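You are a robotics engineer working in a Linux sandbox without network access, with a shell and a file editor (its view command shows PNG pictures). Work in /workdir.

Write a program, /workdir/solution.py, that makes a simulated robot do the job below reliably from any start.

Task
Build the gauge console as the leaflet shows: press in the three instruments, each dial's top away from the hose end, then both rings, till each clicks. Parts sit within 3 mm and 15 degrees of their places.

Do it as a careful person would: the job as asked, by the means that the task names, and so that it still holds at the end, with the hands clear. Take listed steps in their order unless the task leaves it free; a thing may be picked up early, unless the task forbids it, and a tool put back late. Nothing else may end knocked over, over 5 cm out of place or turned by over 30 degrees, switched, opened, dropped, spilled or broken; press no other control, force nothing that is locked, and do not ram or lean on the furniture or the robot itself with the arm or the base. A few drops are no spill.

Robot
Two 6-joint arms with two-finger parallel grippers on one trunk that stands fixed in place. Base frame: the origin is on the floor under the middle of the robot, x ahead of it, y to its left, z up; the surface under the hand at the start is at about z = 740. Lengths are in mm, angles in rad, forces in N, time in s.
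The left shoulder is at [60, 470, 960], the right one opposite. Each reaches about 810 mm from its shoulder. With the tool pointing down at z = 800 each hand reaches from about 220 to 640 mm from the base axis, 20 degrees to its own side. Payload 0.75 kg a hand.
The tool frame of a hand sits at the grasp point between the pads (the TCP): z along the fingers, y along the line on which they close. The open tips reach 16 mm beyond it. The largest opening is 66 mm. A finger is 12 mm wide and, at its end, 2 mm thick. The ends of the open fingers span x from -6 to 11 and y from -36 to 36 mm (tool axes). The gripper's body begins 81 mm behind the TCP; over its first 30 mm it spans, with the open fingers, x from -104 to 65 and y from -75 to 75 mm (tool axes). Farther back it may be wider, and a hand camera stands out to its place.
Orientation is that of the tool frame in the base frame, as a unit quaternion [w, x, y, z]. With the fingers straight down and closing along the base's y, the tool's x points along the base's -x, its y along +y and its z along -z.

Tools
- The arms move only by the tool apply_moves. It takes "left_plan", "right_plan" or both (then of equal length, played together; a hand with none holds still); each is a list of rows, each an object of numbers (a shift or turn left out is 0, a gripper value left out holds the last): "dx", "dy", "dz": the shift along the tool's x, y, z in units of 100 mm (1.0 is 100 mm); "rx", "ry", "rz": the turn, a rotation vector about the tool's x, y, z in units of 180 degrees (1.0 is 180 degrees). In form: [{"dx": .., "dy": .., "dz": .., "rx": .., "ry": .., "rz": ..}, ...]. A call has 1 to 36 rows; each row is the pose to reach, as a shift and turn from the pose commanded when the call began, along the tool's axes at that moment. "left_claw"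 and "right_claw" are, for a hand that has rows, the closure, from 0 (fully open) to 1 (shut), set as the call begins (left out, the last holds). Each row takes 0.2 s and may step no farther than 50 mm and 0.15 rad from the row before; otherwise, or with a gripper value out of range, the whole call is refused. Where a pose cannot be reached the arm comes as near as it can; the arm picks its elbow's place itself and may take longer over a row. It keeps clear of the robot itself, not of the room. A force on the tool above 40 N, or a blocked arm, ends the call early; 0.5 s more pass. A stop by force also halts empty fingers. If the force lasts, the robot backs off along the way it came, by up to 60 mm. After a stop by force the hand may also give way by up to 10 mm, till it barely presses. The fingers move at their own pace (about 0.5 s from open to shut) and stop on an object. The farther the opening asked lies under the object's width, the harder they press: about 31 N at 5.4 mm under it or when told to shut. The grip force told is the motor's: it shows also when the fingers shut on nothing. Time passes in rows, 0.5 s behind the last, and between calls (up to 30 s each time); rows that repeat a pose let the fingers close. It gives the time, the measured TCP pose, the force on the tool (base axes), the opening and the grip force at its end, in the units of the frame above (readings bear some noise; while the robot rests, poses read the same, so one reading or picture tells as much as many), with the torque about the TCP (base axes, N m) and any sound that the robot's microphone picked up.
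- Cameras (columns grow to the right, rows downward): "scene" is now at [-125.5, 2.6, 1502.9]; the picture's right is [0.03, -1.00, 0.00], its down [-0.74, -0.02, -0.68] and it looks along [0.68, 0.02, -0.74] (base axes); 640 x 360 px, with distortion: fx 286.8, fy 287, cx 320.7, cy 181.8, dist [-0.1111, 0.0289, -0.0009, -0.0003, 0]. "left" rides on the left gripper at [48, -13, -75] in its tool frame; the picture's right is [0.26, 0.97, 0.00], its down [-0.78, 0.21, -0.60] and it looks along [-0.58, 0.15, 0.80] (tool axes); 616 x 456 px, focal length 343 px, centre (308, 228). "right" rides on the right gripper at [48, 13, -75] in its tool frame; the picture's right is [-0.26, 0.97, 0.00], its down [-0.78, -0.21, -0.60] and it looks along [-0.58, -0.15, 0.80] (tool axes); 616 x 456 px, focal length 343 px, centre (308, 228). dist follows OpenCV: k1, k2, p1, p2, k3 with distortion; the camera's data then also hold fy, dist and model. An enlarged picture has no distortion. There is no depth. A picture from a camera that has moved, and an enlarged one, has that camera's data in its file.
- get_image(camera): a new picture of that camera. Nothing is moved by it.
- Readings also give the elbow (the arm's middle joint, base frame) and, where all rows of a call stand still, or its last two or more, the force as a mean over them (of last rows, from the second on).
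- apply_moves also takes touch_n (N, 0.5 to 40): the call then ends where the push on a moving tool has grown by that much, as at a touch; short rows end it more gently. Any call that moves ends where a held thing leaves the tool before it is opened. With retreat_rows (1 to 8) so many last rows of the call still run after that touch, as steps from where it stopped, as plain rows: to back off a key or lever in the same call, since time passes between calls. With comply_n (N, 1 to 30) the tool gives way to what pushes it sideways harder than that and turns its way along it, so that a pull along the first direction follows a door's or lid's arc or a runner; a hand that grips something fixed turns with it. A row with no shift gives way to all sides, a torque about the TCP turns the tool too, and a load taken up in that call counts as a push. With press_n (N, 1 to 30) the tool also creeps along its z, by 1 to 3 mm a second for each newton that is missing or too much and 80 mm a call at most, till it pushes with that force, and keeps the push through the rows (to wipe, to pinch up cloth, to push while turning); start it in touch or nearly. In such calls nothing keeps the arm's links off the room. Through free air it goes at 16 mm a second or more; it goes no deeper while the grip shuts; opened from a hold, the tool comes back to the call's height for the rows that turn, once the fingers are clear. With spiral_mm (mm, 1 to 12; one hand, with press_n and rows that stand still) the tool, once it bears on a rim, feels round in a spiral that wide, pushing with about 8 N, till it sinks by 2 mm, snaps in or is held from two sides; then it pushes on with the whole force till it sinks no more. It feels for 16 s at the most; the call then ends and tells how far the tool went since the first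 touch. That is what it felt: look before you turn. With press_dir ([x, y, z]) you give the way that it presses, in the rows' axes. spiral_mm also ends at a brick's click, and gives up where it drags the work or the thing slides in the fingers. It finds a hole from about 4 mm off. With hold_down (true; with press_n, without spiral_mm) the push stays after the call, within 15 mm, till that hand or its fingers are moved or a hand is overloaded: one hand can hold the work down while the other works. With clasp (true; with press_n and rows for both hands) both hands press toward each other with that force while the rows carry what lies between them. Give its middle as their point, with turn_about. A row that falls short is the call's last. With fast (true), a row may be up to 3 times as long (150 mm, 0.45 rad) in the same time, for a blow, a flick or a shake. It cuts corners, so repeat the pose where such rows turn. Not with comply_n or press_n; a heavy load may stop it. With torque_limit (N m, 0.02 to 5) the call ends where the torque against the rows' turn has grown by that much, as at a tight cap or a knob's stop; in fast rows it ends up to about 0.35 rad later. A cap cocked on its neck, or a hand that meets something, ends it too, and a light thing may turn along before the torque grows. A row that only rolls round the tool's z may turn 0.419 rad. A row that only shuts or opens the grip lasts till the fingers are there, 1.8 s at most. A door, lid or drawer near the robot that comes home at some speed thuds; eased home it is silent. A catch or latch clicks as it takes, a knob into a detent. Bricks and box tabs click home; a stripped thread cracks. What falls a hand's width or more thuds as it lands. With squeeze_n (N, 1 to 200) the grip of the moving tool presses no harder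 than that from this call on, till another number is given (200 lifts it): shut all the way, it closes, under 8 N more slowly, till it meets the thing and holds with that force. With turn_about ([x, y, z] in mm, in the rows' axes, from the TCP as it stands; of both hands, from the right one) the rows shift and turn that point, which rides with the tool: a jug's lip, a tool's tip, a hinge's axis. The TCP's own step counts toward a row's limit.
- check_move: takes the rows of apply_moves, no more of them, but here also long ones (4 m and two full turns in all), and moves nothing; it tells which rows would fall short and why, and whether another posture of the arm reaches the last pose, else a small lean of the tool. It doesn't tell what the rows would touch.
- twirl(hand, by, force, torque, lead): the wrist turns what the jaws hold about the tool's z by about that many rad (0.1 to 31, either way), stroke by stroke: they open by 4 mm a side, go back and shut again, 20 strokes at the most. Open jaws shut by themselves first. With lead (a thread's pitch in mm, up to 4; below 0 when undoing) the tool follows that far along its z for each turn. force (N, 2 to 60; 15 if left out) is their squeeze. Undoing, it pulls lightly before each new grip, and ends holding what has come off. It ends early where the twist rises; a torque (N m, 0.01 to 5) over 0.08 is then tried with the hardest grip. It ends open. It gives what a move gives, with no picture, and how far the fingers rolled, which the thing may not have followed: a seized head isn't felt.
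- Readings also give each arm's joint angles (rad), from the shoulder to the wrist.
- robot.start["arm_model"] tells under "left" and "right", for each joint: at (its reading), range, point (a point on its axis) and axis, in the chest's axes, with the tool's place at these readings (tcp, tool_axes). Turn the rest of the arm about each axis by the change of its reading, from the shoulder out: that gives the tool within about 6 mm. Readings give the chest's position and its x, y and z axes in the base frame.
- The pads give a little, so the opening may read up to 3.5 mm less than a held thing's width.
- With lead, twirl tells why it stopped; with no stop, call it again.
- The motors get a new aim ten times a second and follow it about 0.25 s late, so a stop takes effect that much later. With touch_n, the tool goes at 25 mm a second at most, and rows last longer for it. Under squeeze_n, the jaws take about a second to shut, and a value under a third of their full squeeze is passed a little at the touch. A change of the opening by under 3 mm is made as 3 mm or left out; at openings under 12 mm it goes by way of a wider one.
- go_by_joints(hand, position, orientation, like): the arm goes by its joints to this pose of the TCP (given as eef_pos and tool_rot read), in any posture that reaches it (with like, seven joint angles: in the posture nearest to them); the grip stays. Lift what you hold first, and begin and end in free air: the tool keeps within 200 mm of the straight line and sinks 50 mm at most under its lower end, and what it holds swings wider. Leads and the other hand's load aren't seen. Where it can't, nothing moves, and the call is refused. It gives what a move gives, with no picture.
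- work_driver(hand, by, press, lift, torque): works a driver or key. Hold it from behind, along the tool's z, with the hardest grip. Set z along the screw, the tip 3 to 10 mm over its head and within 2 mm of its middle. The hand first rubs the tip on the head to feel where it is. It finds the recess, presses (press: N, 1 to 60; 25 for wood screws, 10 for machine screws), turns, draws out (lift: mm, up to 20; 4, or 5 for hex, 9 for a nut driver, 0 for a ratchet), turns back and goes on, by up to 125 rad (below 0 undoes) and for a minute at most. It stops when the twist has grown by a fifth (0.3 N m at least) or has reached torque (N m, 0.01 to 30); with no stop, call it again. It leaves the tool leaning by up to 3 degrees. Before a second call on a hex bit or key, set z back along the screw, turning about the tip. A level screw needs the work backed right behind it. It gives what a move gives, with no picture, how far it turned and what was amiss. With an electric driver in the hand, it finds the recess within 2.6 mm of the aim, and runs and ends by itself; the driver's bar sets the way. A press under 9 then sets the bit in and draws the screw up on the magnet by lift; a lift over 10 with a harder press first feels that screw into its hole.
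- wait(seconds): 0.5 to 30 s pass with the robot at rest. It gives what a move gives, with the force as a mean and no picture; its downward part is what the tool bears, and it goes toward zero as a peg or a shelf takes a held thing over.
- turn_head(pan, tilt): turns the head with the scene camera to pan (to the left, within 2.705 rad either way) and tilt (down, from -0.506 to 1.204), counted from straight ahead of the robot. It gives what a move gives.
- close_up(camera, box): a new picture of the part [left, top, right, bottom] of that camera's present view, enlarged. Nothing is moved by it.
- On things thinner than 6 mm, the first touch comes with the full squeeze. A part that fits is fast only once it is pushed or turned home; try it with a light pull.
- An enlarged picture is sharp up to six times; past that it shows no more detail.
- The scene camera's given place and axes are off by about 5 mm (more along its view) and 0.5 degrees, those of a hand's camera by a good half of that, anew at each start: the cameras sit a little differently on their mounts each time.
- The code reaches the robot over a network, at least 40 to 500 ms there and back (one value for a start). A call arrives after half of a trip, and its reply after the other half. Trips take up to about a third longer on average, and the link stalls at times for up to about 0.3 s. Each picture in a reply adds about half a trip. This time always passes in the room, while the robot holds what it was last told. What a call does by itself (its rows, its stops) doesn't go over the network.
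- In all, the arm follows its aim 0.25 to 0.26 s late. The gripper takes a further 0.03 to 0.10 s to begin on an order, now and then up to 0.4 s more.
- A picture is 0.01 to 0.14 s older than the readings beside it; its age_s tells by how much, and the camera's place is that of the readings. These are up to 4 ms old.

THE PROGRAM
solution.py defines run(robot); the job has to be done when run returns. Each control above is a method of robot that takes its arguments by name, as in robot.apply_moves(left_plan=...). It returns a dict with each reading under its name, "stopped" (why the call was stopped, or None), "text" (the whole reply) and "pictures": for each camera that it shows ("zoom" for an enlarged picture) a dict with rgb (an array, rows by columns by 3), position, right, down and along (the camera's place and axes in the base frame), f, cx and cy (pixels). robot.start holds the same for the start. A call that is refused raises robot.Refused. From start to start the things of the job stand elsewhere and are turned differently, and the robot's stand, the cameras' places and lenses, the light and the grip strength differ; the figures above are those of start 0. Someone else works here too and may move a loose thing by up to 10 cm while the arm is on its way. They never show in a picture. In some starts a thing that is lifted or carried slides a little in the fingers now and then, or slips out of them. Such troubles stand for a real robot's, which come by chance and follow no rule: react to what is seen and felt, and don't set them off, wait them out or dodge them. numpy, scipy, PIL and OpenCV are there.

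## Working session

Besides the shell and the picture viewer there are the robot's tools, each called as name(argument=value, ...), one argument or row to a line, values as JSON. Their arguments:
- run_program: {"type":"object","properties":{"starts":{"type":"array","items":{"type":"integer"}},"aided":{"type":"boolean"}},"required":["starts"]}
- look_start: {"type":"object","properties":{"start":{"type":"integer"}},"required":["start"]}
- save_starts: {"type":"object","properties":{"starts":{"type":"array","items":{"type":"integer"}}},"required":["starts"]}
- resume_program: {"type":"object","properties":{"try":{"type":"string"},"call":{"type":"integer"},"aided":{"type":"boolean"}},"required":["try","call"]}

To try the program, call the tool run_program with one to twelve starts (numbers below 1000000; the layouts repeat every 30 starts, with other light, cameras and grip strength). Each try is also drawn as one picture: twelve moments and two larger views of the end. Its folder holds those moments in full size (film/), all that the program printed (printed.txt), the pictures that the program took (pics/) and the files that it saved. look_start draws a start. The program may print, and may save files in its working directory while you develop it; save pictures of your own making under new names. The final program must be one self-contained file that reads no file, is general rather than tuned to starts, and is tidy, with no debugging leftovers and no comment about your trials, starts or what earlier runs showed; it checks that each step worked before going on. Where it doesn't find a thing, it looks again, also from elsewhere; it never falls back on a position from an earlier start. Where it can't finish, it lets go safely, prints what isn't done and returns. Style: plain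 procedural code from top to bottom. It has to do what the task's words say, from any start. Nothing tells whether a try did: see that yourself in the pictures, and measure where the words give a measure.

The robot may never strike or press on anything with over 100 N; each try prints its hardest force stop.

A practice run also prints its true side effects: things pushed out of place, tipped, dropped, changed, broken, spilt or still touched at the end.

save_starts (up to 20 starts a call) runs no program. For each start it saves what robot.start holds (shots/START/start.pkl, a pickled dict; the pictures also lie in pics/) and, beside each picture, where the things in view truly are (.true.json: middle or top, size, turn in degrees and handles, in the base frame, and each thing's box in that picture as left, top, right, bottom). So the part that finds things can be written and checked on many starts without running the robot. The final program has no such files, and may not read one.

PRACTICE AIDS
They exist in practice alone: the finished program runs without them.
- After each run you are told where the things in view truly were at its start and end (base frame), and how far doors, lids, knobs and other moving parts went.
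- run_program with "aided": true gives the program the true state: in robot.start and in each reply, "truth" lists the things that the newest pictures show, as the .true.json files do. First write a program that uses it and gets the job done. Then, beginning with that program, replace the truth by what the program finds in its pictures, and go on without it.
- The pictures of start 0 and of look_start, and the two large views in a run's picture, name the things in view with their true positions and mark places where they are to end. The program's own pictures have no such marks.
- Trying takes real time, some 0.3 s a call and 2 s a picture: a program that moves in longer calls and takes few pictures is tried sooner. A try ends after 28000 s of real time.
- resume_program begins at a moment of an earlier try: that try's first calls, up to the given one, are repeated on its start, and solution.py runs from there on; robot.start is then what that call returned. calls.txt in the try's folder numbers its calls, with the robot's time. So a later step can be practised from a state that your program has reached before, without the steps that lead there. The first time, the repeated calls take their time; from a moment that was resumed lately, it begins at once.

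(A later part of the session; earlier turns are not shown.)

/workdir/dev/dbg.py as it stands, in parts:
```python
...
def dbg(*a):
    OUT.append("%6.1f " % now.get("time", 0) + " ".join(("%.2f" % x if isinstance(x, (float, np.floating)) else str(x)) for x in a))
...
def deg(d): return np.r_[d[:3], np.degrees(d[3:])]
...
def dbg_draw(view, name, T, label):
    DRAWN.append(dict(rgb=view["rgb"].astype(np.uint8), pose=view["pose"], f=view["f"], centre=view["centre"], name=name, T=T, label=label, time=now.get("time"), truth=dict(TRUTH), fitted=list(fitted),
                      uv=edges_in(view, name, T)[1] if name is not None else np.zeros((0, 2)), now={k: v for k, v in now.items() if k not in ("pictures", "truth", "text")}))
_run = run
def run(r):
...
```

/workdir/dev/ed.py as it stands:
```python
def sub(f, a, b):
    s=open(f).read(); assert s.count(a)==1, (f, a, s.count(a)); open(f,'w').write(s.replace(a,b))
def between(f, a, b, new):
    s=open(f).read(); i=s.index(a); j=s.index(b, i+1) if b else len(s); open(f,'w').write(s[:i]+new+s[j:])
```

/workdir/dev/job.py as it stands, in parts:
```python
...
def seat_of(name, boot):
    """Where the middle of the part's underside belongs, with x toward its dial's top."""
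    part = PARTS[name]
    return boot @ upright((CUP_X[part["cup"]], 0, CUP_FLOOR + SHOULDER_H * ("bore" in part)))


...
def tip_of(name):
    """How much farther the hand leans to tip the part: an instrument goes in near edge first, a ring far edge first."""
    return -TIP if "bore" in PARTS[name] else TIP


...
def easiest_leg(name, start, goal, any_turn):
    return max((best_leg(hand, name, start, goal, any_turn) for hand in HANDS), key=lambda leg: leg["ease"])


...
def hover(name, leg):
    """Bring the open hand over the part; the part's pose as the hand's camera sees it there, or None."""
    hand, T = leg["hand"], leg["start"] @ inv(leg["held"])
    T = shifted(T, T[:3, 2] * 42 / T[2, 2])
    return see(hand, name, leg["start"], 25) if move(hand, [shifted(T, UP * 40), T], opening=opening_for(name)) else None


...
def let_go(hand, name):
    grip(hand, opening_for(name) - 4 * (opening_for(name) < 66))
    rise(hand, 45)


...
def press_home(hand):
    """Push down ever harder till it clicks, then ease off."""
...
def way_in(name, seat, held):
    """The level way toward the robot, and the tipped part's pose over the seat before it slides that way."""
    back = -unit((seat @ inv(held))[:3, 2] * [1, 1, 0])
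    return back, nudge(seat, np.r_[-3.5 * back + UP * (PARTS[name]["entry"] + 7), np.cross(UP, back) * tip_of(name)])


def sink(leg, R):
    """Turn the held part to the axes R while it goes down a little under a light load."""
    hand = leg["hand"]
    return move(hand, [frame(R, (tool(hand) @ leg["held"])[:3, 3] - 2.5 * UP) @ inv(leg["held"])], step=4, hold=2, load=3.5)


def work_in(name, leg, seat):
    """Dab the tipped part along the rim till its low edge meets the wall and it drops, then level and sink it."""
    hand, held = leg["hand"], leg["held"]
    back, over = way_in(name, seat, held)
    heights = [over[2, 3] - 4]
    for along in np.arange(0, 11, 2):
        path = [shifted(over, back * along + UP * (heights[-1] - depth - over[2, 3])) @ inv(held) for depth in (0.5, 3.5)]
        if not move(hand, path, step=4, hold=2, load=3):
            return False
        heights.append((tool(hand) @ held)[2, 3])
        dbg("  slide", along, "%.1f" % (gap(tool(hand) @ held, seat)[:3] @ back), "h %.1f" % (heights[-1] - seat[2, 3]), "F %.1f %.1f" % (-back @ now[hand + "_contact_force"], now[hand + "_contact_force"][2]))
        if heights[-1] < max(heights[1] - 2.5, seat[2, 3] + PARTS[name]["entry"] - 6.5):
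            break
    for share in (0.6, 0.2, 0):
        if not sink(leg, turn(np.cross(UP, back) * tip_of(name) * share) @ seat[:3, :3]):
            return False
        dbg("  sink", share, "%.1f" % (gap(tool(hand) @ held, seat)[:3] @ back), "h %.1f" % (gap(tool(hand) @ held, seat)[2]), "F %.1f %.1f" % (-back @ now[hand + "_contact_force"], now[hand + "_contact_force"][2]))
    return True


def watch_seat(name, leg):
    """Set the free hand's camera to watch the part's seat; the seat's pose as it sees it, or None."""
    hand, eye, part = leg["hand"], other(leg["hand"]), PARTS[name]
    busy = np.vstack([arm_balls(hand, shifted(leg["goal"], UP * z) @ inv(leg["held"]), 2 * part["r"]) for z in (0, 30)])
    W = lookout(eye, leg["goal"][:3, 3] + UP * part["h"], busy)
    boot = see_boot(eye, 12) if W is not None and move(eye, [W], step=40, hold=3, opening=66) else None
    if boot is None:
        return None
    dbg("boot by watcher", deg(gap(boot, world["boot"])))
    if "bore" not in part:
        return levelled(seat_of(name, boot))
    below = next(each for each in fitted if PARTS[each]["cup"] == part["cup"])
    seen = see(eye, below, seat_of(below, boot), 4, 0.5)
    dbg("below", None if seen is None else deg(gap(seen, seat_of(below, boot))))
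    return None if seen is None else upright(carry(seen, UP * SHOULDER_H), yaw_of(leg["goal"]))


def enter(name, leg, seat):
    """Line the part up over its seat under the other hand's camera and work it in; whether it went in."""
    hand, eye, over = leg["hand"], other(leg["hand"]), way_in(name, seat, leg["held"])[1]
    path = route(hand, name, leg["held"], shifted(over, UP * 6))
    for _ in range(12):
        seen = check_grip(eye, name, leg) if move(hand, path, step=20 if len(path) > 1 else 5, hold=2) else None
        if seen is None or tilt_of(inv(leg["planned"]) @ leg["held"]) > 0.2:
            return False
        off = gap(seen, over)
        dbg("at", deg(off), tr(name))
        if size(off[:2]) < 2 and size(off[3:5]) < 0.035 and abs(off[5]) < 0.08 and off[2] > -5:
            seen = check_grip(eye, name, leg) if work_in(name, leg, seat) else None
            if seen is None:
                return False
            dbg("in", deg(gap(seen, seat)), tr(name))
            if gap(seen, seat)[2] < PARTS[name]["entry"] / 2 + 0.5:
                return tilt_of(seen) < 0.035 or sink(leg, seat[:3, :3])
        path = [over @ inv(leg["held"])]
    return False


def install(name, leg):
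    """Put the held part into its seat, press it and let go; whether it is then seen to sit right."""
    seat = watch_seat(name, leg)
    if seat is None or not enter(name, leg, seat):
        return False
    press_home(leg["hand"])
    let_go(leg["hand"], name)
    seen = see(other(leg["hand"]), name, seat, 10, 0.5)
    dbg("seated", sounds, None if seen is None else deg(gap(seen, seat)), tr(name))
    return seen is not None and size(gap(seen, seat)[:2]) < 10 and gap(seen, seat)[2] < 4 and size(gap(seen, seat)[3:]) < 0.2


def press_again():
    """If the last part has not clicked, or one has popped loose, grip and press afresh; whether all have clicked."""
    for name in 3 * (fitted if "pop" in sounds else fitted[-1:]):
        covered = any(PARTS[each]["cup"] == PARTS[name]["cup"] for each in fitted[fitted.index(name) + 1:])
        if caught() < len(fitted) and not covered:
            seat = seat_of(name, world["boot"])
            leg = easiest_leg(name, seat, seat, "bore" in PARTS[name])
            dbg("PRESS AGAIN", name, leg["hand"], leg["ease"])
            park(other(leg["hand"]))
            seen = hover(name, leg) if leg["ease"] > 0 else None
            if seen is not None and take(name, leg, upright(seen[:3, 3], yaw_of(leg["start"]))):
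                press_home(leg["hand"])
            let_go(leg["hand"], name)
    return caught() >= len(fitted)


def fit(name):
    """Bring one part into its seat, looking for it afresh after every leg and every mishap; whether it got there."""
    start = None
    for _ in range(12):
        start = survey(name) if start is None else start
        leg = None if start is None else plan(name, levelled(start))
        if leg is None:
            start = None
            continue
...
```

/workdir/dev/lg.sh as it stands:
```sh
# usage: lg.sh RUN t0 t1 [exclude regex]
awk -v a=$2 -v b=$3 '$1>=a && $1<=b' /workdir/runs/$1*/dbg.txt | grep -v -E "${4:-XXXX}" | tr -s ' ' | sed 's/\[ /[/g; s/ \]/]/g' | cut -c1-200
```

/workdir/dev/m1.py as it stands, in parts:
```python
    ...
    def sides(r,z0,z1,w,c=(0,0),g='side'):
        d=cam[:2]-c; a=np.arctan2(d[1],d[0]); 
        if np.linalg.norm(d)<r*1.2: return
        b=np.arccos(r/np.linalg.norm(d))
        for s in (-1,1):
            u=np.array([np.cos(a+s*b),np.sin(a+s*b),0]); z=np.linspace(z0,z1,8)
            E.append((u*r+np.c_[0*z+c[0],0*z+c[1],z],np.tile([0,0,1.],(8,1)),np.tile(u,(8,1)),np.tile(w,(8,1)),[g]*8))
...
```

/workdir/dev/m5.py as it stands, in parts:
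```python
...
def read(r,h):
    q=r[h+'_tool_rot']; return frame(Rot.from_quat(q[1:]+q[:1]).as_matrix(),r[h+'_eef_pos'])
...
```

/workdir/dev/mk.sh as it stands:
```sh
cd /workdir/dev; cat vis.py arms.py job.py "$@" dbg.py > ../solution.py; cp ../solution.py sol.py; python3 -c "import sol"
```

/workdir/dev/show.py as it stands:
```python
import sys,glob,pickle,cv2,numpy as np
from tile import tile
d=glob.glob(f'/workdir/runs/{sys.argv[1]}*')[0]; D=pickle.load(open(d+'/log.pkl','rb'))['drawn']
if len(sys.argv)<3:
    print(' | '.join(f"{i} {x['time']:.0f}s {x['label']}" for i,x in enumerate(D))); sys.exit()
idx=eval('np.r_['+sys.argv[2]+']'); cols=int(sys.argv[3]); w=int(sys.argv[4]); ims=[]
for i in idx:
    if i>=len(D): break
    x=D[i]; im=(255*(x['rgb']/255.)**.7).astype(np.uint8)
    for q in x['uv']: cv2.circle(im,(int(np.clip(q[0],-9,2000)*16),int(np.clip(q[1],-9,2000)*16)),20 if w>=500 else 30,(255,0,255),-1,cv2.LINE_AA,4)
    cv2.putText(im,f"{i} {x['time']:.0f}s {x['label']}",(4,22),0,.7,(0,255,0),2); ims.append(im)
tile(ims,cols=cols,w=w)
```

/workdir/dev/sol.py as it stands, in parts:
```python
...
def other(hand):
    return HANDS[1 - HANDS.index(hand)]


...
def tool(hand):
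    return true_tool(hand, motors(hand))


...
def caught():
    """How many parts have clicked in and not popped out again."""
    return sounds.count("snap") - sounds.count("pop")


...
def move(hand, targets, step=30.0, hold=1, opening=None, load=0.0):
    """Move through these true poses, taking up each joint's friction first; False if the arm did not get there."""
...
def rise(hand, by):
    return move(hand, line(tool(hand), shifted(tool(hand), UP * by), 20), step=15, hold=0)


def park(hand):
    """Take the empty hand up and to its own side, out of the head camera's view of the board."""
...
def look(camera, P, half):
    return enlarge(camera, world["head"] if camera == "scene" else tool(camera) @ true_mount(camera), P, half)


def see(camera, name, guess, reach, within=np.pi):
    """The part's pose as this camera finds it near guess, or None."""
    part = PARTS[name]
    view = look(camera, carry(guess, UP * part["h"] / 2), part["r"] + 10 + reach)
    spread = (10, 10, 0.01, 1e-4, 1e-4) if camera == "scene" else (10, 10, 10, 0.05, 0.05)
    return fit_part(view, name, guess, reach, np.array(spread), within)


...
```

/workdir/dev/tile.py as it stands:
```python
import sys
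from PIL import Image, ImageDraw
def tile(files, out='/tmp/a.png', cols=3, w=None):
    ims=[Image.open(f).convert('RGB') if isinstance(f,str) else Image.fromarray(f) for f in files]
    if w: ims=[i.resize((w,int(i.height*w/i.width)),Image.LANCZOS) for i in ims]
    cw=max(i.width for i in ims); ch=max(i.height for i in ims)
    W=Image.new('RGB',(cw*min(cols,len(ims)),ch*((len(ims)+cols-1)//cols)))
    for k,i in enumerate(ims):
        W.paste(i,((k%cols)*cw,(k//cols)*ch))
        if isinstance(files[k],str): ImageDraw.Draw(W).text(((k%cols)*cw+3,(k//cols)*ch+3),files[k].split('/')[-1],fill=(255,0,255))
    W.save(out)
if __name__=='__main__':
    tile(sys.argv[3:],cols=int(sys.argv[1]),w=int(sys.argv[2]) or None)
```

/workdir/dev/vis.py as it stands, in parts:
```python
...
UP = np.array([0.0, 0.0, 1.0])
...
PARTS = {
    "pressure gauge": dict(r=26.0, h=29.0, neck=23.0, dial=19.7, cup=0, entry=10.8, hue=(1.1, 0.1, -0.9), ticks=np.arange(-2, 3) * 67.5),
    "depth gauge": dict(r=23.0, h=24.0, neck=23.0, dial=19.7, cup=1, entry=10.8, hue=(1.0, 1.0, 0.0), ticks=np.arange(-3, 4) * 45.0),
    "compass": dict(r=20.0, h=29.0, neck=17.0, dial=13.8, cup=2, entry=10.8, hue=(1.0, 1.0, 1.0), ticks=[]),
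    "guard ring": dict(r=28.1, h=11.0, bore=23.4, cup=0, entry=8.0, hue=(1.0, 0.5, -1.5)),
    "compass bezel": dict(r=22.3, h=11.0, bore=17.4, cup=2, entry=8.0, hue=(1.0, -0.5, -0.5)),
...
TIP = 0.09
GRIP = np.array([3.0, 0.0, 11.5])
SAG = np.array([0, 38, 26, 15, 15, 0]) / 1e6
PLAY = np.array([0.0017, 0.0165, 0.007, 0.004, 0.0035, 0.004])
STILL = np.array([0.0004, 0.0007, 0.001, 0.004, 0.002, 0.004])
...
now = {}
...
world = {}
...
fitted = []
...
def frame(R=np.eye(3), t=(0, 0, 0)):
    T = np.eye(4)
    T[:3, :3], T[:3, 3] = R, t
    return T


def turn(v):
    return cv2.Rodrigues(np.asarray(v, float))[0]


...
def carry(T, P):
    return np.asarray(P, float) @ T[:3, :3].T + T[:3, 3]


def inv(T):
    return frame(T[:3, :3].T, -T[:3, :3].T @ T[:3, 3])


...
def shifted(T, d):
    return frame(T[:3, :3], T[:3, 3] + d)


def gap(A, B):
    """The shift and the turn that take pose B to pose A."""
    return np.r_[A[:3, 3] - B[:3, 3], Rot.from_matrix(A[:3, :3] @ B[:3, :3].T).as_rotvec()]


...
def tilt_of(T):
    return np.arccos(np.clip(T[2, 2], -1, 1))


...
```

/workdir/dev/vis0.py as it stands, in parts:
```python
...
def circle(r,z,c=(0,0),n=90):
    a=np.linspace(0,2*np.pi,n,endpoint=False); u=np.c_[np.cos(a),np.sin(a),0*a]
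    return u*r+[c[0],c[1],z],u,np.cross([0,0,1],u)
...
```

```bash
cd /workdir/dev; sh lg.sh 020_start13 232 345 "watch -|boot by|spots| mv |slide|sink"; grep errors ../runs/020_start13/dbg.txt
```

```text
 232.5 PLAN compass left home ease 6.1 lean 52 [477.15 -99.05 751.] [621.81 15.78 757.3] -30 -0
 239.7 hover [-1.11 -2.04 3.03 -0.23 -0.03 -0.96] T[489 -95 765] -120 0
 243.7 part [475.84 -101.88 751.92] yaw -31 tilt 0.4 off [-3.82 14.54 15.75] T[489 -95 765] -120 0
 246.7 part [475.38 -101.96 751.58] yaw -31 tilt 0.3 off [0.57 -0.79 2.47] T[489 -95 765] -120 0
 250.9 part [475.71 -102.09 752.36] yaw -31 tilt 0.4 off [-0.13 -0.74 0.39] T[489 -95 765] -120 0
 253.3 width 38.40 32.90
 255.0 grip by left [-0.12 -0.03 0.04 -0.34 0.15 -0.] from planned [-0.75 0.4 -0.41 -0.27 0.36 -0.05]
 266.3 grip by right [-3.16 4.49 -0.96 -0.14 0.56 1.16] from planned [-3.89 4.97 -0.89 -0.31 0.86 1.15]
 266.3 at [-0.65 4.18 7.76 -0.26 0.53 1.38] T[637 19 799] -89 5
 268.7 grip by right [-0.65 -0.19 -0.16 -0.16 -0.04 0.14] from planned [-4.55 4.79 -1. -0.46 0.81 1.3]
 268.7 at [0.66 -0.76 2.66 -0.34 -0.22 0.25] T[638 14 794] -91 6
 283.7 grip by right [0.28 -1.57 0.76 -0.14 -0.38 -0.34] from planned [-4.25 3.22 -0.24 -0.6 0.44 0.96]
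 283.7 in [0.29 0.97 0.09 -0.45 -0.45 -0.19] T[636 20 773] -90 1
 286.3 bear 12 [-2.8, 3.3, 14.2] 38.40 room -0.001 None
 287.7 bear 17 [-3.5, 1.8, 14.2] 38.40 room -0.010 None
 289.2 bear 21 [-3.5, 2.9, 14.3] 38.40 room -0.021 None
 290.6 bear 25 [-3.3, 2.7, 14.0] 38.40 room -0.032 None
 292.0 bear 28 [-2.5, 1.2, 14.4] 38.40 room -0.041 None
 293.5 bear 31 [-2.5, 1.5, 13.6] 38.40 room -0.047 None
 294.9 bear 33 [-2.5, 2.3, 12.9] 38.40 room -0.055 None
 296.3 bear 34 [-1.1, 1.3, 15.1] 38.40 room -0.060 None
 297.8 bear 13 [-0.6, 1.2, 13.6] 38.40 room 0.005 None
 299.8 bear 5 [0.2, 0.9, 6.0] 38.40 room 0.028 None
 304.1 seated ['snap', 'snap'] [0.26 -0.08 1.01 -0.46 0.24 0.31] T[636 19 773] -90 0
 304.1 PRESS AGAIN compass left 5.79
 313.3 part [625.8 15.35 758.5] yaw -0 tilt 0.3 off [-10.61 7.97 14.71] T[636 19 773] -90 0
 316.1 part [625.84 15.11 758.76] yaw -0 tilt 0.3 off [-0.16 0.24 2.54] T[636 19 773] -90 0
 320.4 part [626.04 14.92 758.6] yaw -0 tilt 0.3 off [-0.05 0.08 2.46] T[636 19 773] -90 0
 324.6 part [626.27 15.14 758.44] yaw -0 tilt 0.3 off [0.34 0.14 1.05] T[636 19 773] -90 0
 327.0 width 38.40 33.00
 329.2 bear 12 [-6.6, 5.2, 15.1] 38.40 room 0.003 None
 330.7 bear 17 [-2.9, 2.7, 17.4] 38.40 room -0.006 None
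 332.1 bear 21 [-3.2, 1.1, 18.6] 38.40 room -0.012 None
 333.6 bear 25 [-1.9, 1.6, 17.6] 38.40 room -0.019 None
 335.0 bear 28 [-2.9, 2.7, 17.4] 38.40 room -0.030 None
 336.4 bear 31 [-1.9, 2.0, 16.7] 38.40 room -0.039 None
 337.8 bear 33 [-2.5, 1.7, 17.4] 38.40 room -0.046 None
 339.3 bear 34 [-2.0, 2.0, 17.4] 38.40 room -0.047 None
 340.9 bear 13 [-3.6, 3.9, 12.5] 38.40 room 0.011 None
 342.7 bear 5 [-3.9, 2.6, 7.7] 38.40 room 0.030 None
  30.8 errors [-0.15 -0.27  0.43  0.84 -4.64  1.46  0.01 -0.13  0.35] [-26.62  -2.74   1.81   0.16  -0.23  -0.07]
  57.9 errors [-0.91 -0.49  0.22  4.15  1.32  1.4   0.06  0.04 -0.07] [-6.65 -9.09  0.46  0.16  0.11 -0.06]
```

```bash
cd /workdir/dev; python3 - <<'EOF'
import pickle,glob,re,numpy as np
np.set_printoptions(precision=2,suppress=True,linewidth=200)
for f in sorted(glob.glob('../runs/01[7-9]*/log.pkl')+glob.glob('../runs/020*/log.pkl')):
    P=pickle.load(open(f,'rb')); L=open(f.replace('log.pkl','dbg.txt')).read().split('\n')
    on=False
    for l in L:
        if 'PLAN' in l: on='compass left home' in l; pl=l
        if on and 'bear 12' in l:
            t=float(l.split()[0]); r=min((x[2] for x in P['log'] if 'left_joint angles' in x[2]),key=lambda r:abs(r['time']-t))
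            e=P['arm']['left']['errors']
            print(f[8:-8],' '.join(pl.split()[5:9]),np.array(r['left_joint angles'])[[1,3,4,5]],'e',np.degrees(e[[1,2,4]]),e[9:12]-(P['world']['boot'][:3,3]-[525,20,751])); break
print(P['arm']['left']['range'].T)
ws=[(66*(1-a[k]),r[k[:-5]+'_gripper_width']) for m,a,r in P['log'] for k in a if k.endswith('_claw') and a[k]<1]
print(sorted(set((round(a,1),b) for a,b in ws)))
EOF
```

```text
017_start0 ease 8.2 lean 52 [ 1.14  0.86 -0.4   0.27] e [-0.38 -0.25 -0.39] [-0.81  4.88  3.1 ]
017_start2 ease 10.4 lean 50 [ 1.13  0.85 -0.42  0.29] e [ 0.02 -0.25  0.79] [4.46 3.21 2.47]
017_start7 ease 7.3 lean 50 [1.15 0.83 0.04 0.27] e [-0.48 -0.47 -0.69] [0.16 7.72 4.86]
018_start10 ease 8.9 lean 50 [ 1.12  0.85 -0.4   0.34] e [-0.32  0.1  -0.46] [-2.75  0.18  0.73]
018_start3 ease 10.8 lean 50 [ 1.1   0.87 -0.39  0.33] e [-0.16  0.47 -0.12] [ 3.04  0.8  -0.32]
018_start5 ease 11.5 lean 48 [ 1.11  0.86 -0.32  0.34] e [-0.16 -0.17  2.21] [ 4.86 -1.7   1.94]
018_start6 ease 10.7 lean 50 [ 1.11  0.88 -0.33  0.3 ] e [-0.07 -0.29  1.3 ] [ 3.43 -0.29  3.27]
018_start8 ease 10.8 lean 48 [ 1.09  0.88 -0.31  0.33] e [-0.21  0.22  2.2 ] [ 7.49 -0.63  0.07]
018_start9 ease 9.5 lean 50 [ 1.11  0.88 -0.43  0.3 ] e [-0.47  0.03  0.67] [5.44 4.84 2.78]
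019_start10 ease 8.9 lean 50 [ 1.11  0.88 -0.38  0.3 ] e [-0.41  0.21 -0.51] [-2.87 -0.85  1.01]
019_start12 ease 10.7 lean 48 [ 1.12  0.84 -0.3   0.34] e [-0.14  0.27  0.76] [ 0.54 -4.69  2.11]
019_start13 ease 5.7 lean 52 [1.16 0.81 0.19 0.37] e [-0.43  0.52 -4.84] [-12.37   1.8    2.8 ]
019_start5 ease 11.5 lean 48 [ 1.12  0.86 -0.3   0.3 ] e [-0.17 -0.28  2.32] [ 5.16 -0.71  1.6 ]
019_start6 ease 10.7 lean 50 [ 1.09  0.93 -0.36  0.24] e [ 0.11 -0.3   1.3 ] [ 2.16 -1.01  3.54]
019_start8 ease 10.9 lean 46 [ 1.13  0.81 -0.29  0.37] e [-0.27  0.34  2.16] [ 7.78 -0.62 -0.03]
020_start13 ease 6.1 lean 52 [ 1.2   0.73 -0.09  0.38] e [-0.27  0.43 -4.64] [-13.43   1.32   1.81]
020_start14 ease 8.7 lean 52 [ 1.16  0.81 -0.49  0.33] e [-0.53  0.35 -1.75] [-6.19 -1.78 -0.87]
020_start15 ease 10.4 lean 50 [ 1.14  0.82 -0.4   0.32] e [-0.07 -0.4   1.31] [2.89 3.44 0.48]
020_start8 ease 11.9 lean 48 [ 1.12  0.85 -0.34  0.3 ] e [-0.14  0.34  2.11] [ 8.04 -0.16  0.02]
[[-3.05 -1.82  0.03 -3.05 -1.83 -3.05]
 [ 3.05  1.22  3.11  3.05  2.2   3.05]]
[(54.0, 54.3), (54.0, 54.5), (58.0, 57.4), (58.0, 57.7), (58.6, 58.5), (58.6, 58.8), (60.0, 60.3), (62.6, 63.0), (64.0, 65.9), (66.0, 65.5), (66.0, 65.7), (66.0, 65.9)]
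```

```bash
cd /workdir/dev; python3 - <<'EOF'
from ed import *
sub('vis.py','GRIP = np.array([3.0, 0.0, 11.5])\n','GRIP = np.array([3.0, 0.0, 11.5])\nFINGERTIP = np.array([7.8, 0.0, 17.5])\n')
between('job.py','def sink(','def watch_seat(','''def sink(leg, R, back):
    """Turn the held part to the axes R while it goes down a little under a light load."""
    hand = leg["hand"]
    T = frame(R, (tool(hand) @ leg["held"])[:3, 3] - 2.5 * UP + 0.8 * back)
    return move(hand, [T @ inv(leg["held"])], step=4, hold=2, load=3.5)


def work_in(name, leg, seat):
    """Dab the tipped part along the rim till its low edge meets the wall and it drops, then level and sink it."""
    hand, held = leg["hand"], leg["held"]
    back, over = way_in(name, seat, held)
    heights = [PARTS[name]["entry"] + 3]
    for along in np.arange(-1, 10, 2):
        T = shifted(over, back * along + UP * (seat[2, 3] + heights[-1] - 0.5 - over[2, 3]))
        if not move(hand, [T @ inv(held), shifted(T, back - 3 * UP) @ inv(held)], step=4, hold=2, load=3):
            return False
        heights.append(gap(tool(hand) @ held, seat)[2])
        dbg("  slide", along, "%.1f" % (gap(tool(hand) @ held, seat)[:3] @ back), "h %.1f" % heights[-1], "F %.1f %.1f" % (-back @ now[hand + "_contact_force"], now[hand + "_contact_force"][2]))
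        if heights[-1] < max(heights[1] - 5.5, 4):
            break
    for share in (0.6, 0.2, 0):
        if not sink(leg, turn(np.cross(UP, back) * tip_of(name) * share) @ seat[:3, :3], back):
            return False
        dbg("  sink", share, "%.1f" % (gap(tool(hand) @ held, seat)[:3] @ back), "h %.1f" % (gap(tool(hand) @ held, seat)[2]), "F %.1f %.1f" % (-back @ now[hand + "_contact_force"], now[hand + "_contact_force"][2]))
    return True


''')
sub('job.py','''                return tilt_of(seen) < 0.035 or sink(leg, seat[:3, :3])
''','''                return True
''')
sub('job.py','''    press_home(leg["hand"])
    let_go(leg["hand"], name)
    seen = see(other''','''    move(leg["hand"], [shifted(tool(leg["hand"]), UP * 0.5)], hold=2)
    let_go(leg["hand"], name)
    seen = see(other''')
between('job.py','def press_again(','def fit(','''def press_top(name):
    """Press on the seated part with the fingertips: shut on an instrument's middle, spread on a ring's two sides."""
    part, seat = PARTS[name], seat_of(name, world["boot"])
    leg = easiest_leg(name, seat, seat, True)
    hand, R = leg["hand"], (seat @ inv(leg["held"]))[:3, :3]
    dbg("PRESS AGAIN", name, leg["hand"], leg["ease"])
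    park(other(hand))
    seen = hover(name, leg) if leg["ease"] > 0 else None
    if seen is not None:
        T = frame(R, carry(seen, UP * part["h"]) - R @ FINGERTIP)
        spread = part["r"] + part["bore"] - 2 if "bore" in part else 0
        if move(hand, [shifted(T, UP * 10)], step=10, hold=4, opening=spread) and move(hand, [T], step=4, hold=2, load=3):
            dbg("  top", deg(gap(tool(hand), T)), now[hand + "_gripper_width"])
            dbg_see(hand, name, seen)
            press_home(hand)
            dbg("  top", deg(gap(tool(hand), T)), now[hand + "_gripper_width"])
        rise(hand, 30)


def press_again():
    """Press the last part till it clicks, or all of them if one has popped loose; whether all have clicked."""
    for name in 4 * (fitted if "pop" in sounds else fitted[-1:]):
        covered = any(PARTS[each]["cup"] == PARTS[name]["cup"] for each in fitted[fitted.index(name) + 1:])
        if caught() < len(fitted) and not covered:
            press_top(name)
    return caught() >= len(fitted)


''')
s=open('dbg.py').read()
open('dbg.py','w').write(s.replace('_run = run','def dbg_see(camera, name, T): dbg_draw(look(camera, carry(T, UP * 20), 50), name, T, "top")\n_run = run'))
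EOF
cat > ent.sh <<'EOF'
grep -E "PLAN.*home|slide|sink| in " ../runs/$1/dbg.txt | awk '{ if($2=="PLAN") printf "\n%s: ",$3; else if($2=="in") printf "%s", substr($0,8); else printf "%s(%s h%s F%.0f,%.0f) ",substr($2,1,2),$4,$6,$8,$9}' | tr -s ' '; echo
EOF
sh mk.sh
```

```text
(no output)
```

run_program(
  starts=[8,13,14],
  aided=true,
)

```text
start 8: the program ran to its end; ended at 485 s after 321 calls; force stops 0; side effects: none; picture: runs/021_start8/film.png
truly, at the start (base frame, mm): pressure gauge capsule middle [530.0, 145.0, 765.0], turned -40.0 degrees; depth gauge capsule middle [510.0, -100.0, 763.0], turned -155.0 degrees; compass capsule middle [565.0, -175.0, 765.0], turned -60.0 degrees; gauge guard ring middle [590.0, 225.0, 756.0], turned 90.0 degrees; compass bezel middle [610.0, -95.0, 756.0], turned 90.0 degrees; yellow hose middle [502.0, -759.0, 744.0]; green hose middle [502.0, -641.0, 744.0]; console boot middle [560.0, 20.0, 760.0], turned -90.0 degrees; console job board middle [565.0, 20.0, 750.0], turned -90.0 degrees; black hose middle [502.0, -877.0, 744.0]; red hose middle [502.0, -523.0, 744.0]; yellow hose plug middle [607.0, -727.0, 747.0], turned -90.0 degrees; green hose plug middle [607.0, -673.0, 747.0], turned -90.0 degrees; yellow hose plug middle [607.0, -791.0, 747.0], turned -90.0 degrees; green hose plug middle [607.0, -609.0, 747.0], turned -90.0 degrees; black hose plug middle [607.0, -845.0, 747.0], turned -90.0 degrees
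truly, at the end (base frame, mm): pressure gauge capsule middle [523.0, 20.0, 772.0], turned -90.0 degrees; depth gauge capsule middle [580.0, 20.0, 769.0], turned -89.0 degrees; compass capsule middle [633.0, 20.0, 772.0], turned -92.0 degrees; gauge guard ring middle [523.0, 20.0, 785.0], turned 66.0 degrees; compass bezel middle [625.0, 3.0, 781.0], turned 27.0 degrees; blue hose middle [502.0, -405.0, 744.0]; red hose middle [502.0, -523.0, 744.0]; blue hose plug middle [607.0, -373.0, 747.0], turned -90.0 degrees; red hose plug middle [607.0, -555.0, 747.0], turned -90.0 degrees; green hose middle [502.0, -641.0, 744.0]; green hose plug middle [607.0, -609.0, 747.0], turned -90.0 degrees; console boot middle [558.0, 20.0, 760.0], turned -90.0 degrees; console job board middle [565.0, 20.0, 750.0], turned -90.0 degrees; green hose plug middle [607.0, -673.0, 747.0], turned -90.0 degrees
Not done: one part has not clicked home

start 13: the program ran to its end; ended at 544 s after 308 calls; force stops 0; side effects: none; picture: runs/021_start13/film.png
truly, at the start (base frame, mm): pressure gauge capsule middle [530.0, 145.0, 765.0], turned -40.0 degrees; depth gauge capsule middle [510.0, -100.0, 763.0], turned -155.0 degrees; compass capsule middle [565.0, -175.0, 765.0], turned -60.0 degrees; gauge guard ring middle [590.0, 225.0, 756.0], turned 90.0 degrees; compass bezel middle [610.0, -95.0, 756.0], turned 90.0 degrees; yellow hose middle [502.0, -759.0, 744.0]; green hose middle [502.0, -641.0, 744.0]; black hose middle [502.0, -877.0, 744.0]; red hose middle [502.0, -523.0, 744.0]; yellow hose plug middle [607.0, -727.0, 747.0], turned -90.0 degrees; green hose plug middle [607.0, -673.0, 747.0], turned -90.0 degrees; yellow hose plug middle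 [607.0, -791.0, 747.0], turned -90.0 degrees; green hose plug middle [607.0, -609.0, 747.0], turned -90.0 degrees; console boot middle [560.0, 20.0, 760.0], turned -90.0 degrees; black hose plug middle [607.0, -845.0, 747.0], turned -90.0 degrees; console job board middle [565.0, 20.0, 750.0], turned -90.0 degrees
truly, at the end (base frame, mm): pressure gauge capsule middle [525.0, 19.0, 772.0], turned -89.0 degrees; depth gauge capsule middle [583.0, 20.0, 769.0], turned -89.0 degrees; compass capsule middle [635.0, 20.0, 772.0], turned -91.0 degrees; gauge guard ring middle [525.0, 19.0, 785.0], turned 66.0 degrees; compass bezel middle [627.0, 16.0, 786.0], turned 78.0 degrees; blue hose middle [502.0, -405.0, 744.0]; red hose middle [502.0, -523.0, 744.0]; blue hose plug middle [607.0, -373.0, 747.0], turned -90.0 degrees; blue hose plug middle [607.0, -437.0, 747.0], turned -90.0 degrees; red hose plug middle [607.0, -491.0, 747.0], turned -90.0 degrees; red hose plug middle [607.0, -555.0, 747.0], turned -90.0 degrees; green hose middle [502.0, -641.0, 744.0]; green hose plug middle [607.0, -609.0, 747.0], turned -90.0 degrees; console boot middle [560.0, 20.0, 760.0], turned -90.0 degrees; console job board middle [565.0, 20.0, 750.0], turned -90.0 degrees; green hose plug middle [607.0, -673.0, 747.0], turned -90.0 degrees
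Not done: one part has not clicked home

start 14: the program ran to its end; ended at 590 s after 365 calls; force stops 0; side effects: none; picture: runs/021_start14/film.png
truly, at the start (base frame, mm): pressure gauge capsule middle [530.0, 145.0, 765.0], turned -40.0 degrees; depth gauge capsule middle [510.0, -100.0, 763.0], turned -155.0 degrees; compass capsule middle [565.0, -175.0, 765.0], turned -60.0 degrees; gauge guard ring middle [590.0, 225.0, 756.0], turned 90.0 degrees; compass bezel middle [610.0, -95.0, 756.0], turned 90.0 degrees; yellow hose middle [502.0, -759.0, 744.0]; green hose middle [503.0, -641.0, 744.0]; black hose middle [503.0, -877.0, 744.0]; console boot middle [560.0, 20.0, 760.0], turned -90.0 degrees; red hose middle [502.0, -523.0, 744.0]; console job board middle [565.0, 20.0, 750.0], turned -90.0 degrees; yellow hose plug middle [608.0, -727.0, 747.0], turned -90.0 degrees; green hose plug middle [608.0, -673.0, 747.0], turned -90.0 degrees; yellow hose plug middle [608.0, -791.0, 747.0], turned -90.0 degrees; green hose plug middle [608.0, -609.0, 747.0], turned -90.0 degrees; black hose plug middle [608.0, -845.0, 747.0], turned -90.0 degrees
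truly, at the end (base frame, mm): pressure gauge capsule middle [523.0, 20.0, 772.0], turned -89.0 degrees; depth gauge capsule middle [581.0, 20.0, 769.0], turned -91.0 degrees; compass capsule middle [633.0, 20.0, 772.0], turned -92.0 degrees; gauge guard ring middle [523.0, 20.0, 785.0], turned 69.0 degrees; compass bezel middle [633.0, 20.0, 784.0], turned 83.0 degrees; blue hose middle [502.0, -405.0, 744.0]; red hose middle [502.0, -523.0, 744.0]; blue hose plug middle [608.0, -373.0, 747.0], turned -90.0 degrees; blue hose plug middle [608.0, -437.0, 747.0], turned -90.0 degrees; red hose plug middle [608.0, -491.0, 747.0], turned -90.0 degrees; red hose plug middle [608.0, -555.0, 747.0], turned -90.0 degrees; green hose middle [503.0, -641.0, 744.0]; green hose plug middle [608.0, -609.0, 747.0], turned -90.0 degrees; console boot middle [558.0, 20.0, 760.0], turned -90.0 degrees; console job board middle [565.0, 20.0, 750.0], turned -90.0 degrees; green hose plug middle [608.0, -673.0, 747.0], turned -90.0 degrees
The console is built.
```

```bash
cd /workdir/dev; python3 sm.py 021; sh ent.sh 021_start13; grep -h " top " ../runs/021*/dbg.txt | tr -s ' ' | cut -c1-70 | paste - -
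```

```text
8  | Pl@53 h..gaa----i2 | AGAIN (S 20.4 r0.13) | Dr@117 h..g<  stopped in row 5 (right hand): the held thing left the tool; the com> | Dr@145 h..gaa---i1 | AGAIN (S 27.4 r0.09) | Crs@216 h...g | Cl@248 h..gaa---i1 | AGAIN (S 20.8 r0.10) | Gl@313 h..gaa----i-0 | AGAIN (S 19.2 r0.21) | Brs@375 h..g | Bl@403 h..gaaa---i1 | AGAIN <  None [] {'heard': 'pop'}>(pop 22.8 r0.11)(S 11.9 r0.13) | AGAIN  | AGAIN  | AGAIN  | t=485.1 cpu 36.16
13  | Pl@62 h..gaaaa--i1 | AGAIN (S 24.9 r0.10) | Dr@138 h..gaa---i2 | AGAIN (S 22.6 r0.08) | Crs@215 h...g | Cl@251 h...gaa----i-0 | AGAIN (S 21.2 r0.05) | Gl@339 h..gaaa----i1 | AGAIN (S 25.4 r0.21) | Brs@417 h..g | Bl@449 h..gaa---i2 | AGAIN  | AGAIN  | AGAIN  | AGAIN  | t=544.3 cpu 37.06
14  | Pl@55 h..gaa-- | Pl@105 h..gaa-----i1 | AGAIN (S 27.1 r0.11) | Drs@177 h..g | Dl@208 h..gaa----i2 | AGAIN (S 20.9 r0.11) | Crs@279 h..g | Cl@308 h? | Crs@318 h...g | Cl@351 h..gaa----i0 | AGAIN (S 22.9 r0.07) | Gl@427 h..ga----i1 | AGAIN (S 24.4 r0.21) | Brs@494 h..g | Bl@522 h..gaa----i1 | AGAIN (S 21.7 r0.10) | t=590.2 cpu 47.15

pressure: sl(-0.8 h7.8 F1,-1) sl(0.2 h1.3 F4,2) si(-0.1 h0.1 F-6,6) si(-0.8 h0.4 F-5,6) si(-0.6 h0.2 F-8,8) in [-0.01 -0.11 1.16 0.05 0.46 -0.42] T[525 20 773] -90 1
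depth: sl(-1.3 h7.0 F-3,7) sl(-2.5 h6.9 F-5,9) sl(0.6 h2.3 F1,4) si(0.8 h0.0 F-4,3) si(1.3 h-0.4 F-4,5) si(1.4 h-0.8 F-3,5) in [-0.17 1.77 1.58 0.61 -0.37 0.3 ] T[583 19 770] -90 1
compass: sl(-2.6 h8.8 F-2,6) sl(-2.9 h9.3 F-1,6) sl(0.6 h6.1 F-4,5) sl(2.7 h1.8 F5,2) si(3.3 h0.1 F-2,3) si(2.8 h-0.6 F-7,5) si(2.9 h-1.3 F-6,6) in [-0.17 2.25 -0.25 -0.4 -0.16 -0.3 ] T[635 20 773] -92 0
guard: sl(-2.6 h5.1 F7,-1) sl(-1.9 h4.1 F6,3) sl(-1.7 h5.0 F7,1) sl(2.7 h2.0 F6,1) si(3.1 h1.4 F7,2) si(3.6 h-0.1 F7,2) si(3.4 h-0.5 F5,2) in [-0.42 1.53 1.13 -0.03 0. -0.12] T[524 20 786] 65 0
compass: sl(-2.2 h6.5 F3,0) sl(-1.7 h6.3 F8,1) sl(1.4 h2.6 F8,-1) si(2.0 h1.9 F10,-1) si(1.8 h1.8 F4,-1) si(2.3 h0.6 F4,-1) in [-0.38 -0.34 2.12 0.02 0.46 0.17] T[634 20 785] 77 0
 123.3 top [ 2.15 0.21 0.86 -0.22 -0.17 -0. ] 0.00	 134.4 top [ 1.67 0.14 -0.92 0.01 -0.02 0.28] 0.00
 201.8 top [-0.77 -1.04 0.47 -0.17 -0.04 -0.13] 0.00	 211.2 top [-0.83 -1.28 -0.85 0.2 0.14 -0.13] 0.00
 325.4 top [-0.32 -0.59 1.14 -0.11 0.02 0.03] 0.00	 335.1 top [ 0.7 -1.71 -0.53 -0.2 -0.24 -0.18] 0.00
 402.3 top [-0.03 1.52 1.87 0.14 0.17 -0.06] 49.90	 413.0 top [0.08 1.57 1.08 0.16 0.19 0.18] 49.90
 512.2 top [-0.85 1.39 -5.04 0.3 0.38 0.08] 37.50	 530.2 top [ -3.97 1.15 -15.36 0.5 1.77 -0.13] 37.50
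 163.4 top [-0.36 -0.27 0.22 0.01 0.04 -0.21] 0.00	 173.0 top [-0.6 -0.07 -1.23 0.1 0.3 0.02] 0.00
 267.2 top [-0.28 -0.32 -0.09 -0.03 0.17 -0.21] 0.00	 275.4 top [-0.76 -0.45 -1.04 0.08 0.36 0.01] 0.00
 414.7 top [ 0.8 -0.09 1.37 -0.1 -0.11 -0.22] 0.00	 423.4 top [ 1.62 0.54 -0.24 -0.2 -0.39 -0.03] 0.00
 480.4 top [ 1.64 0.16 1.37 -0.07 -0.17 -0.03] 49.50	 490.0 top [1.26 1.03 0.56 0.24 0.13 0.32] 49.60
 577.3 top [ 0.49 0.09 0.51 -0.21 -0.18 0.11] 37.80	 586.0 top [ 1.23 -1.79 -0.53 -0.22 -0.37 0.07] 37.80
 105.5 top [ 1.08 -0.04 -1.25 0.2 0.25 0.18] 0.00	 113.3 top [ 0.6 -0.94 0.2 -0.07 -0.1 0.01] 0.00
 202.8 top [-1.8 -1.32 -1.2 0.18 0.24 -0.1 ] 0.00	 212.2 top [-1.98 -0.99 -2.17 0.18 0.14 -0.35] 0.00
 301.2 top [ 0.88 -0.51 0.61 -0.15 -0.28 0.04] 0.00	 309.2 top [-3.48 -5.59 -1.44 -0.35 0.14 -0.52] 0.00
 364.5 top [-0.13 -0.51 1.34 -0.06 -0.04 -0.1 ] 49.60	 371.9 top [ 1.21 -0.68 0.95 -0.48 -0.43 0.03] 49.60
 458.1 top [-0.39 -0.46 -0.04 0.15 0.07 -0.27] 37.70	 473.7 top [ -1.11 2.23 -12.42 0.46 1.21 0.45] 37.70
```

```bash
cd /workdir/dev; python3 - <<'EOF'
import pickle,cv2,numpy as np
from tile import tile
ims=[]
for r in ('021_start8','021_start13','021_start14'):
    D=[x for x in pickle.load(open('../runs/%s/log.pkl'%r,'rb'))['drawn'] if x['label']=='top' and x['name'] in('guard ring','compass bezel')]
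    for x in D[:2]:
        im=(255*(x['rgb']/255.)**.7).astype(np.uint8)
        for q in x['uv']: cv2.circle(im,(int(q[0]*16),int(q[1]*16)),20,(255,0,255),-1,cv2.LINE_AA,4)
        ims.append(im)
tile(ims[0::2]+ims[1::2],cols=3,w=420)
EOF
sh lg.sh 021_start8 425 486 "watch -|boot by|spots|slide|sink" | tail -22 | cut -c1-150
```

```text
 458.1 top [-0.39 -0.46 -0.04 0.15 0.07 -0.27] 37.70
 459.9 bear 12 [-2.0, 2.8, 12.7] 37.70 room 0.147 None
 461.5 bear 17 [2.0, -1.6, 14.2] 37.70 room 0.134 None
 463.1 bear 21 [3.4, -3.1, 20.8] 37.80 room 0.117 None
 464.5 ! apply_moves None [] {'heard': 'pop'}
 464.5 bear 25 [3.4, -1.1, 22.8] 37.80 room 0.107 pop
 465.9 bear 28 [4.1, -5.3, 28.0] 37.90 room 0.094 None
 467.1 bear 31 [5.0, -3.5, 30.5] 37.80 room 0.089 None
 468.2 bear 33 [4.2, -3.9, 32.2] 37.80 room 0.084 None
 469.5 bear 34 [-1.0, 0.3, 32.1] 37.80 room 0.081 None
 472.1 ! apply_moves None [] {'heard': 'snap'}
 472.1 bear 13 [-1.9, 2.5, 11.9] 37.70 room 0.133 snap
 473.7 bear 5 [-6.5, 5.1, 5.7] 37.70 room 0.151 None
 473.7 top [-1.11 2.23 -12.42 0.46 1.21 0.45] 37.70
 475.7 mv l err [-0.8 0.2 -3. 0.4 0.5 0.1] way [0 -1 1 1 1 -1] dq [1 6 -7 -3 12 3] F [1.7, -2.0, -2.4]
 475.7 PRESS AGAIN compass bezel left 12.45
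 477.7 mv l err [0.3 0.7 3. -0.1 -0.3 0.1] way [0 1 1 -1 -1 1] dq [-1 -7 5 -9 -3 8] F [-0.8, -0.3, 0.5]
 477.7 PRESS AGAIN compass bezel left 12.45
 480.3 mv l err [2.3 -0.7 1.8 -0.1 -0.3 0.2] way [0 1 1 -1 -1 1] dq [0 3 -10 -18 2 18] F [0.8, 0.4, 1.8]
 480.3 PRESS AGAIN compass bezel left 12.45
 482.9 mv l err [0.5 -1.3 3.4 -0.2 -0.3 -0.3] way [0 1 1 -1 -1 1] dq [0 -3 -2 16 -2 -19] F [1.0, 0.3, 0.8]
 485.1 cpu 36.16
```

View /tmp/a.png

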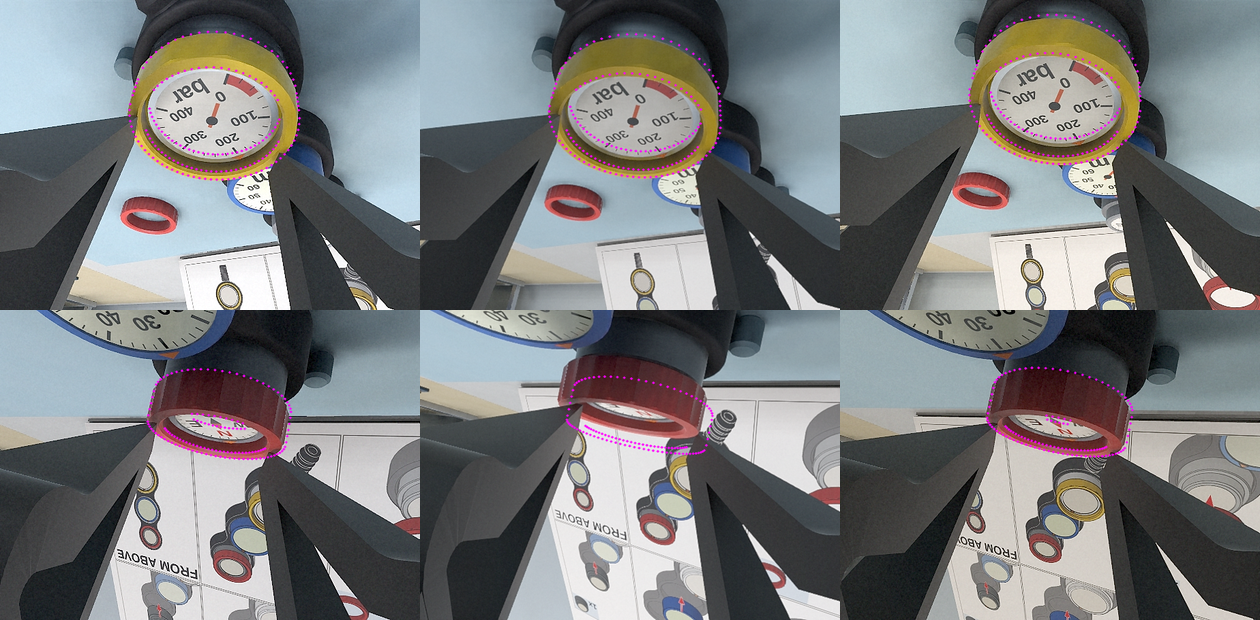

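```bash
cd /workdir/dev; sh lg.sh 021_start14 76 106 "watch -|boot by|spots" | cut -c1-170
```

```text
 78.8 mv l err [0.3 1.1 1.7 0.1 0.1 -0.] way [0 0 0 0 0 0] dq [-2 -3 -1 0 7 -1] F [0.4, 0.3, -1.2]
 78.8 grip by right [-0.7 1.95 -0.15 -0.18 0.16 0.26] from planned [-0.67 1.74 -0.61 0. 0.12 0.18]
 78.8 at [-0.43 3.12 7.56 -0.06 0.25 0.24] T[526 20 798] -90 5
 80.9 mv l err [1.6 0.4 0.6 -0.1 -0.1 0.3] way [1 1 -1 0 -1 0] dq [-2 1 -3 -1 -2 4] F [-2.8, 2.2, -0.1]
 80.9 grip by right [-0.4 0.12 -0.59 0.03 0.36 0.39] from planned [-1.11 1.91 -1.16 0.05 0.45 0.59]
 80.9 at [1.33 0.41 -0.01 -0.11 0.23 0.67] T[528 17 791] -90 5
 84.4 mv l err [-0.5 2.7 -4.3 0.4 0.4 0.2] way [0 0 1 0 -1 0] dq [-2 3 7 -2 0 2] F [1.8, -0.3, 2.9]
 84.4 slide -1 -0.7 h 6.0 F 1.3 2.9
 86.1 mv l err [-0.2 2.5 -0.2 0.4 0.3 -0.] way [0 0 1 0 -1 0] dq [-3 -2 1 -2 9 -1] F [-1.5, 1.5, 7.0]
 86.1 slide 1 0.9 h 2.2 F -2.1 7.0
 87.8 mv l err [-0.2 -0.5 2.7 -0. -0.3 -0.1] way [1 1 -1 -1 1 1] dq [1 -6 3 -3 -1 1] F [-4.5, 4.3, 5.9]
 87.8 sink 0.60 1.3 h 2.4 F -6.1 5.9
 89.1 mv l err [0.3 -0.2 2.3 -0.2 -0.4 -0.2] way [1 1 -1 -1 1 1] dq [0 -8 9 0 -9 -5] F [-4.9, 3.2, 6.2]
 89.1 sink 0.20 1.5 h 2.2 F -5.5 6.2
 90.4 mv l err [0.1 -0.6 2. 0. -0.3 0.] way [1 1 -1 -1 1 1] dq [2 -3 0 -5 0 3] F [-3.4, 2.0, 5.2]
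 90.4 sink 0 1.6 h 1.7 F -3.6 5.2
 94.6 mv l err [-1.5 -0.2 -2.4 -0.1 0.1 0.1] way [0 1 1 1 -1 -1] dq [1 1 7 3 -7 1] F [1.0, 0.7, -0.2]
 94.6 grip by left [2.07 -3.46 1.28 -4.12 -3.56 -0.63] from planned [0.99 -1.55 0.1 -4.07 -3.11 -0.04]
 96.6 mv l err [-0.2 -1.1 0.4 0.2 -0.3 0.] way [1 1 -1 -1 1 1] dq [4 0 -1 -8 -1 7] F [-4.9, 2.9, 3.8]
 101.4 mv l err [-0.4 0.1 -1.7 -0. -0. -0.3] way [0 -1 -1 0 1 0] dq [0 0 5 2 -6 -7] F [0.4, 0.4, -2.6]
 105.3 PLAN pressure gauge left home ease 16.3 lean 20 [524.77 111.76 751.] [521.33 27.06 757.3] 0 0
```

```bash
cd /workdir/dev; python3 show.py 021_start14 | tr '|' '\n' | sed -n 20,27p; python3 show.py 021_start14 22,23,24 3 420
```

```text
 19 70s survey 
 20 75s boot 0.84 
 21 79s pressure 0.30 0.48 0.83 
 22 81s pressure 0.45 0.45 0.82 
 23 90s pressure 0.25 0.29 0.78 
 24 95s pressure 0.31 0.54 1.00 
 25 105s survey 
 26 105s pressure 0.59 0.55 0.38 
```

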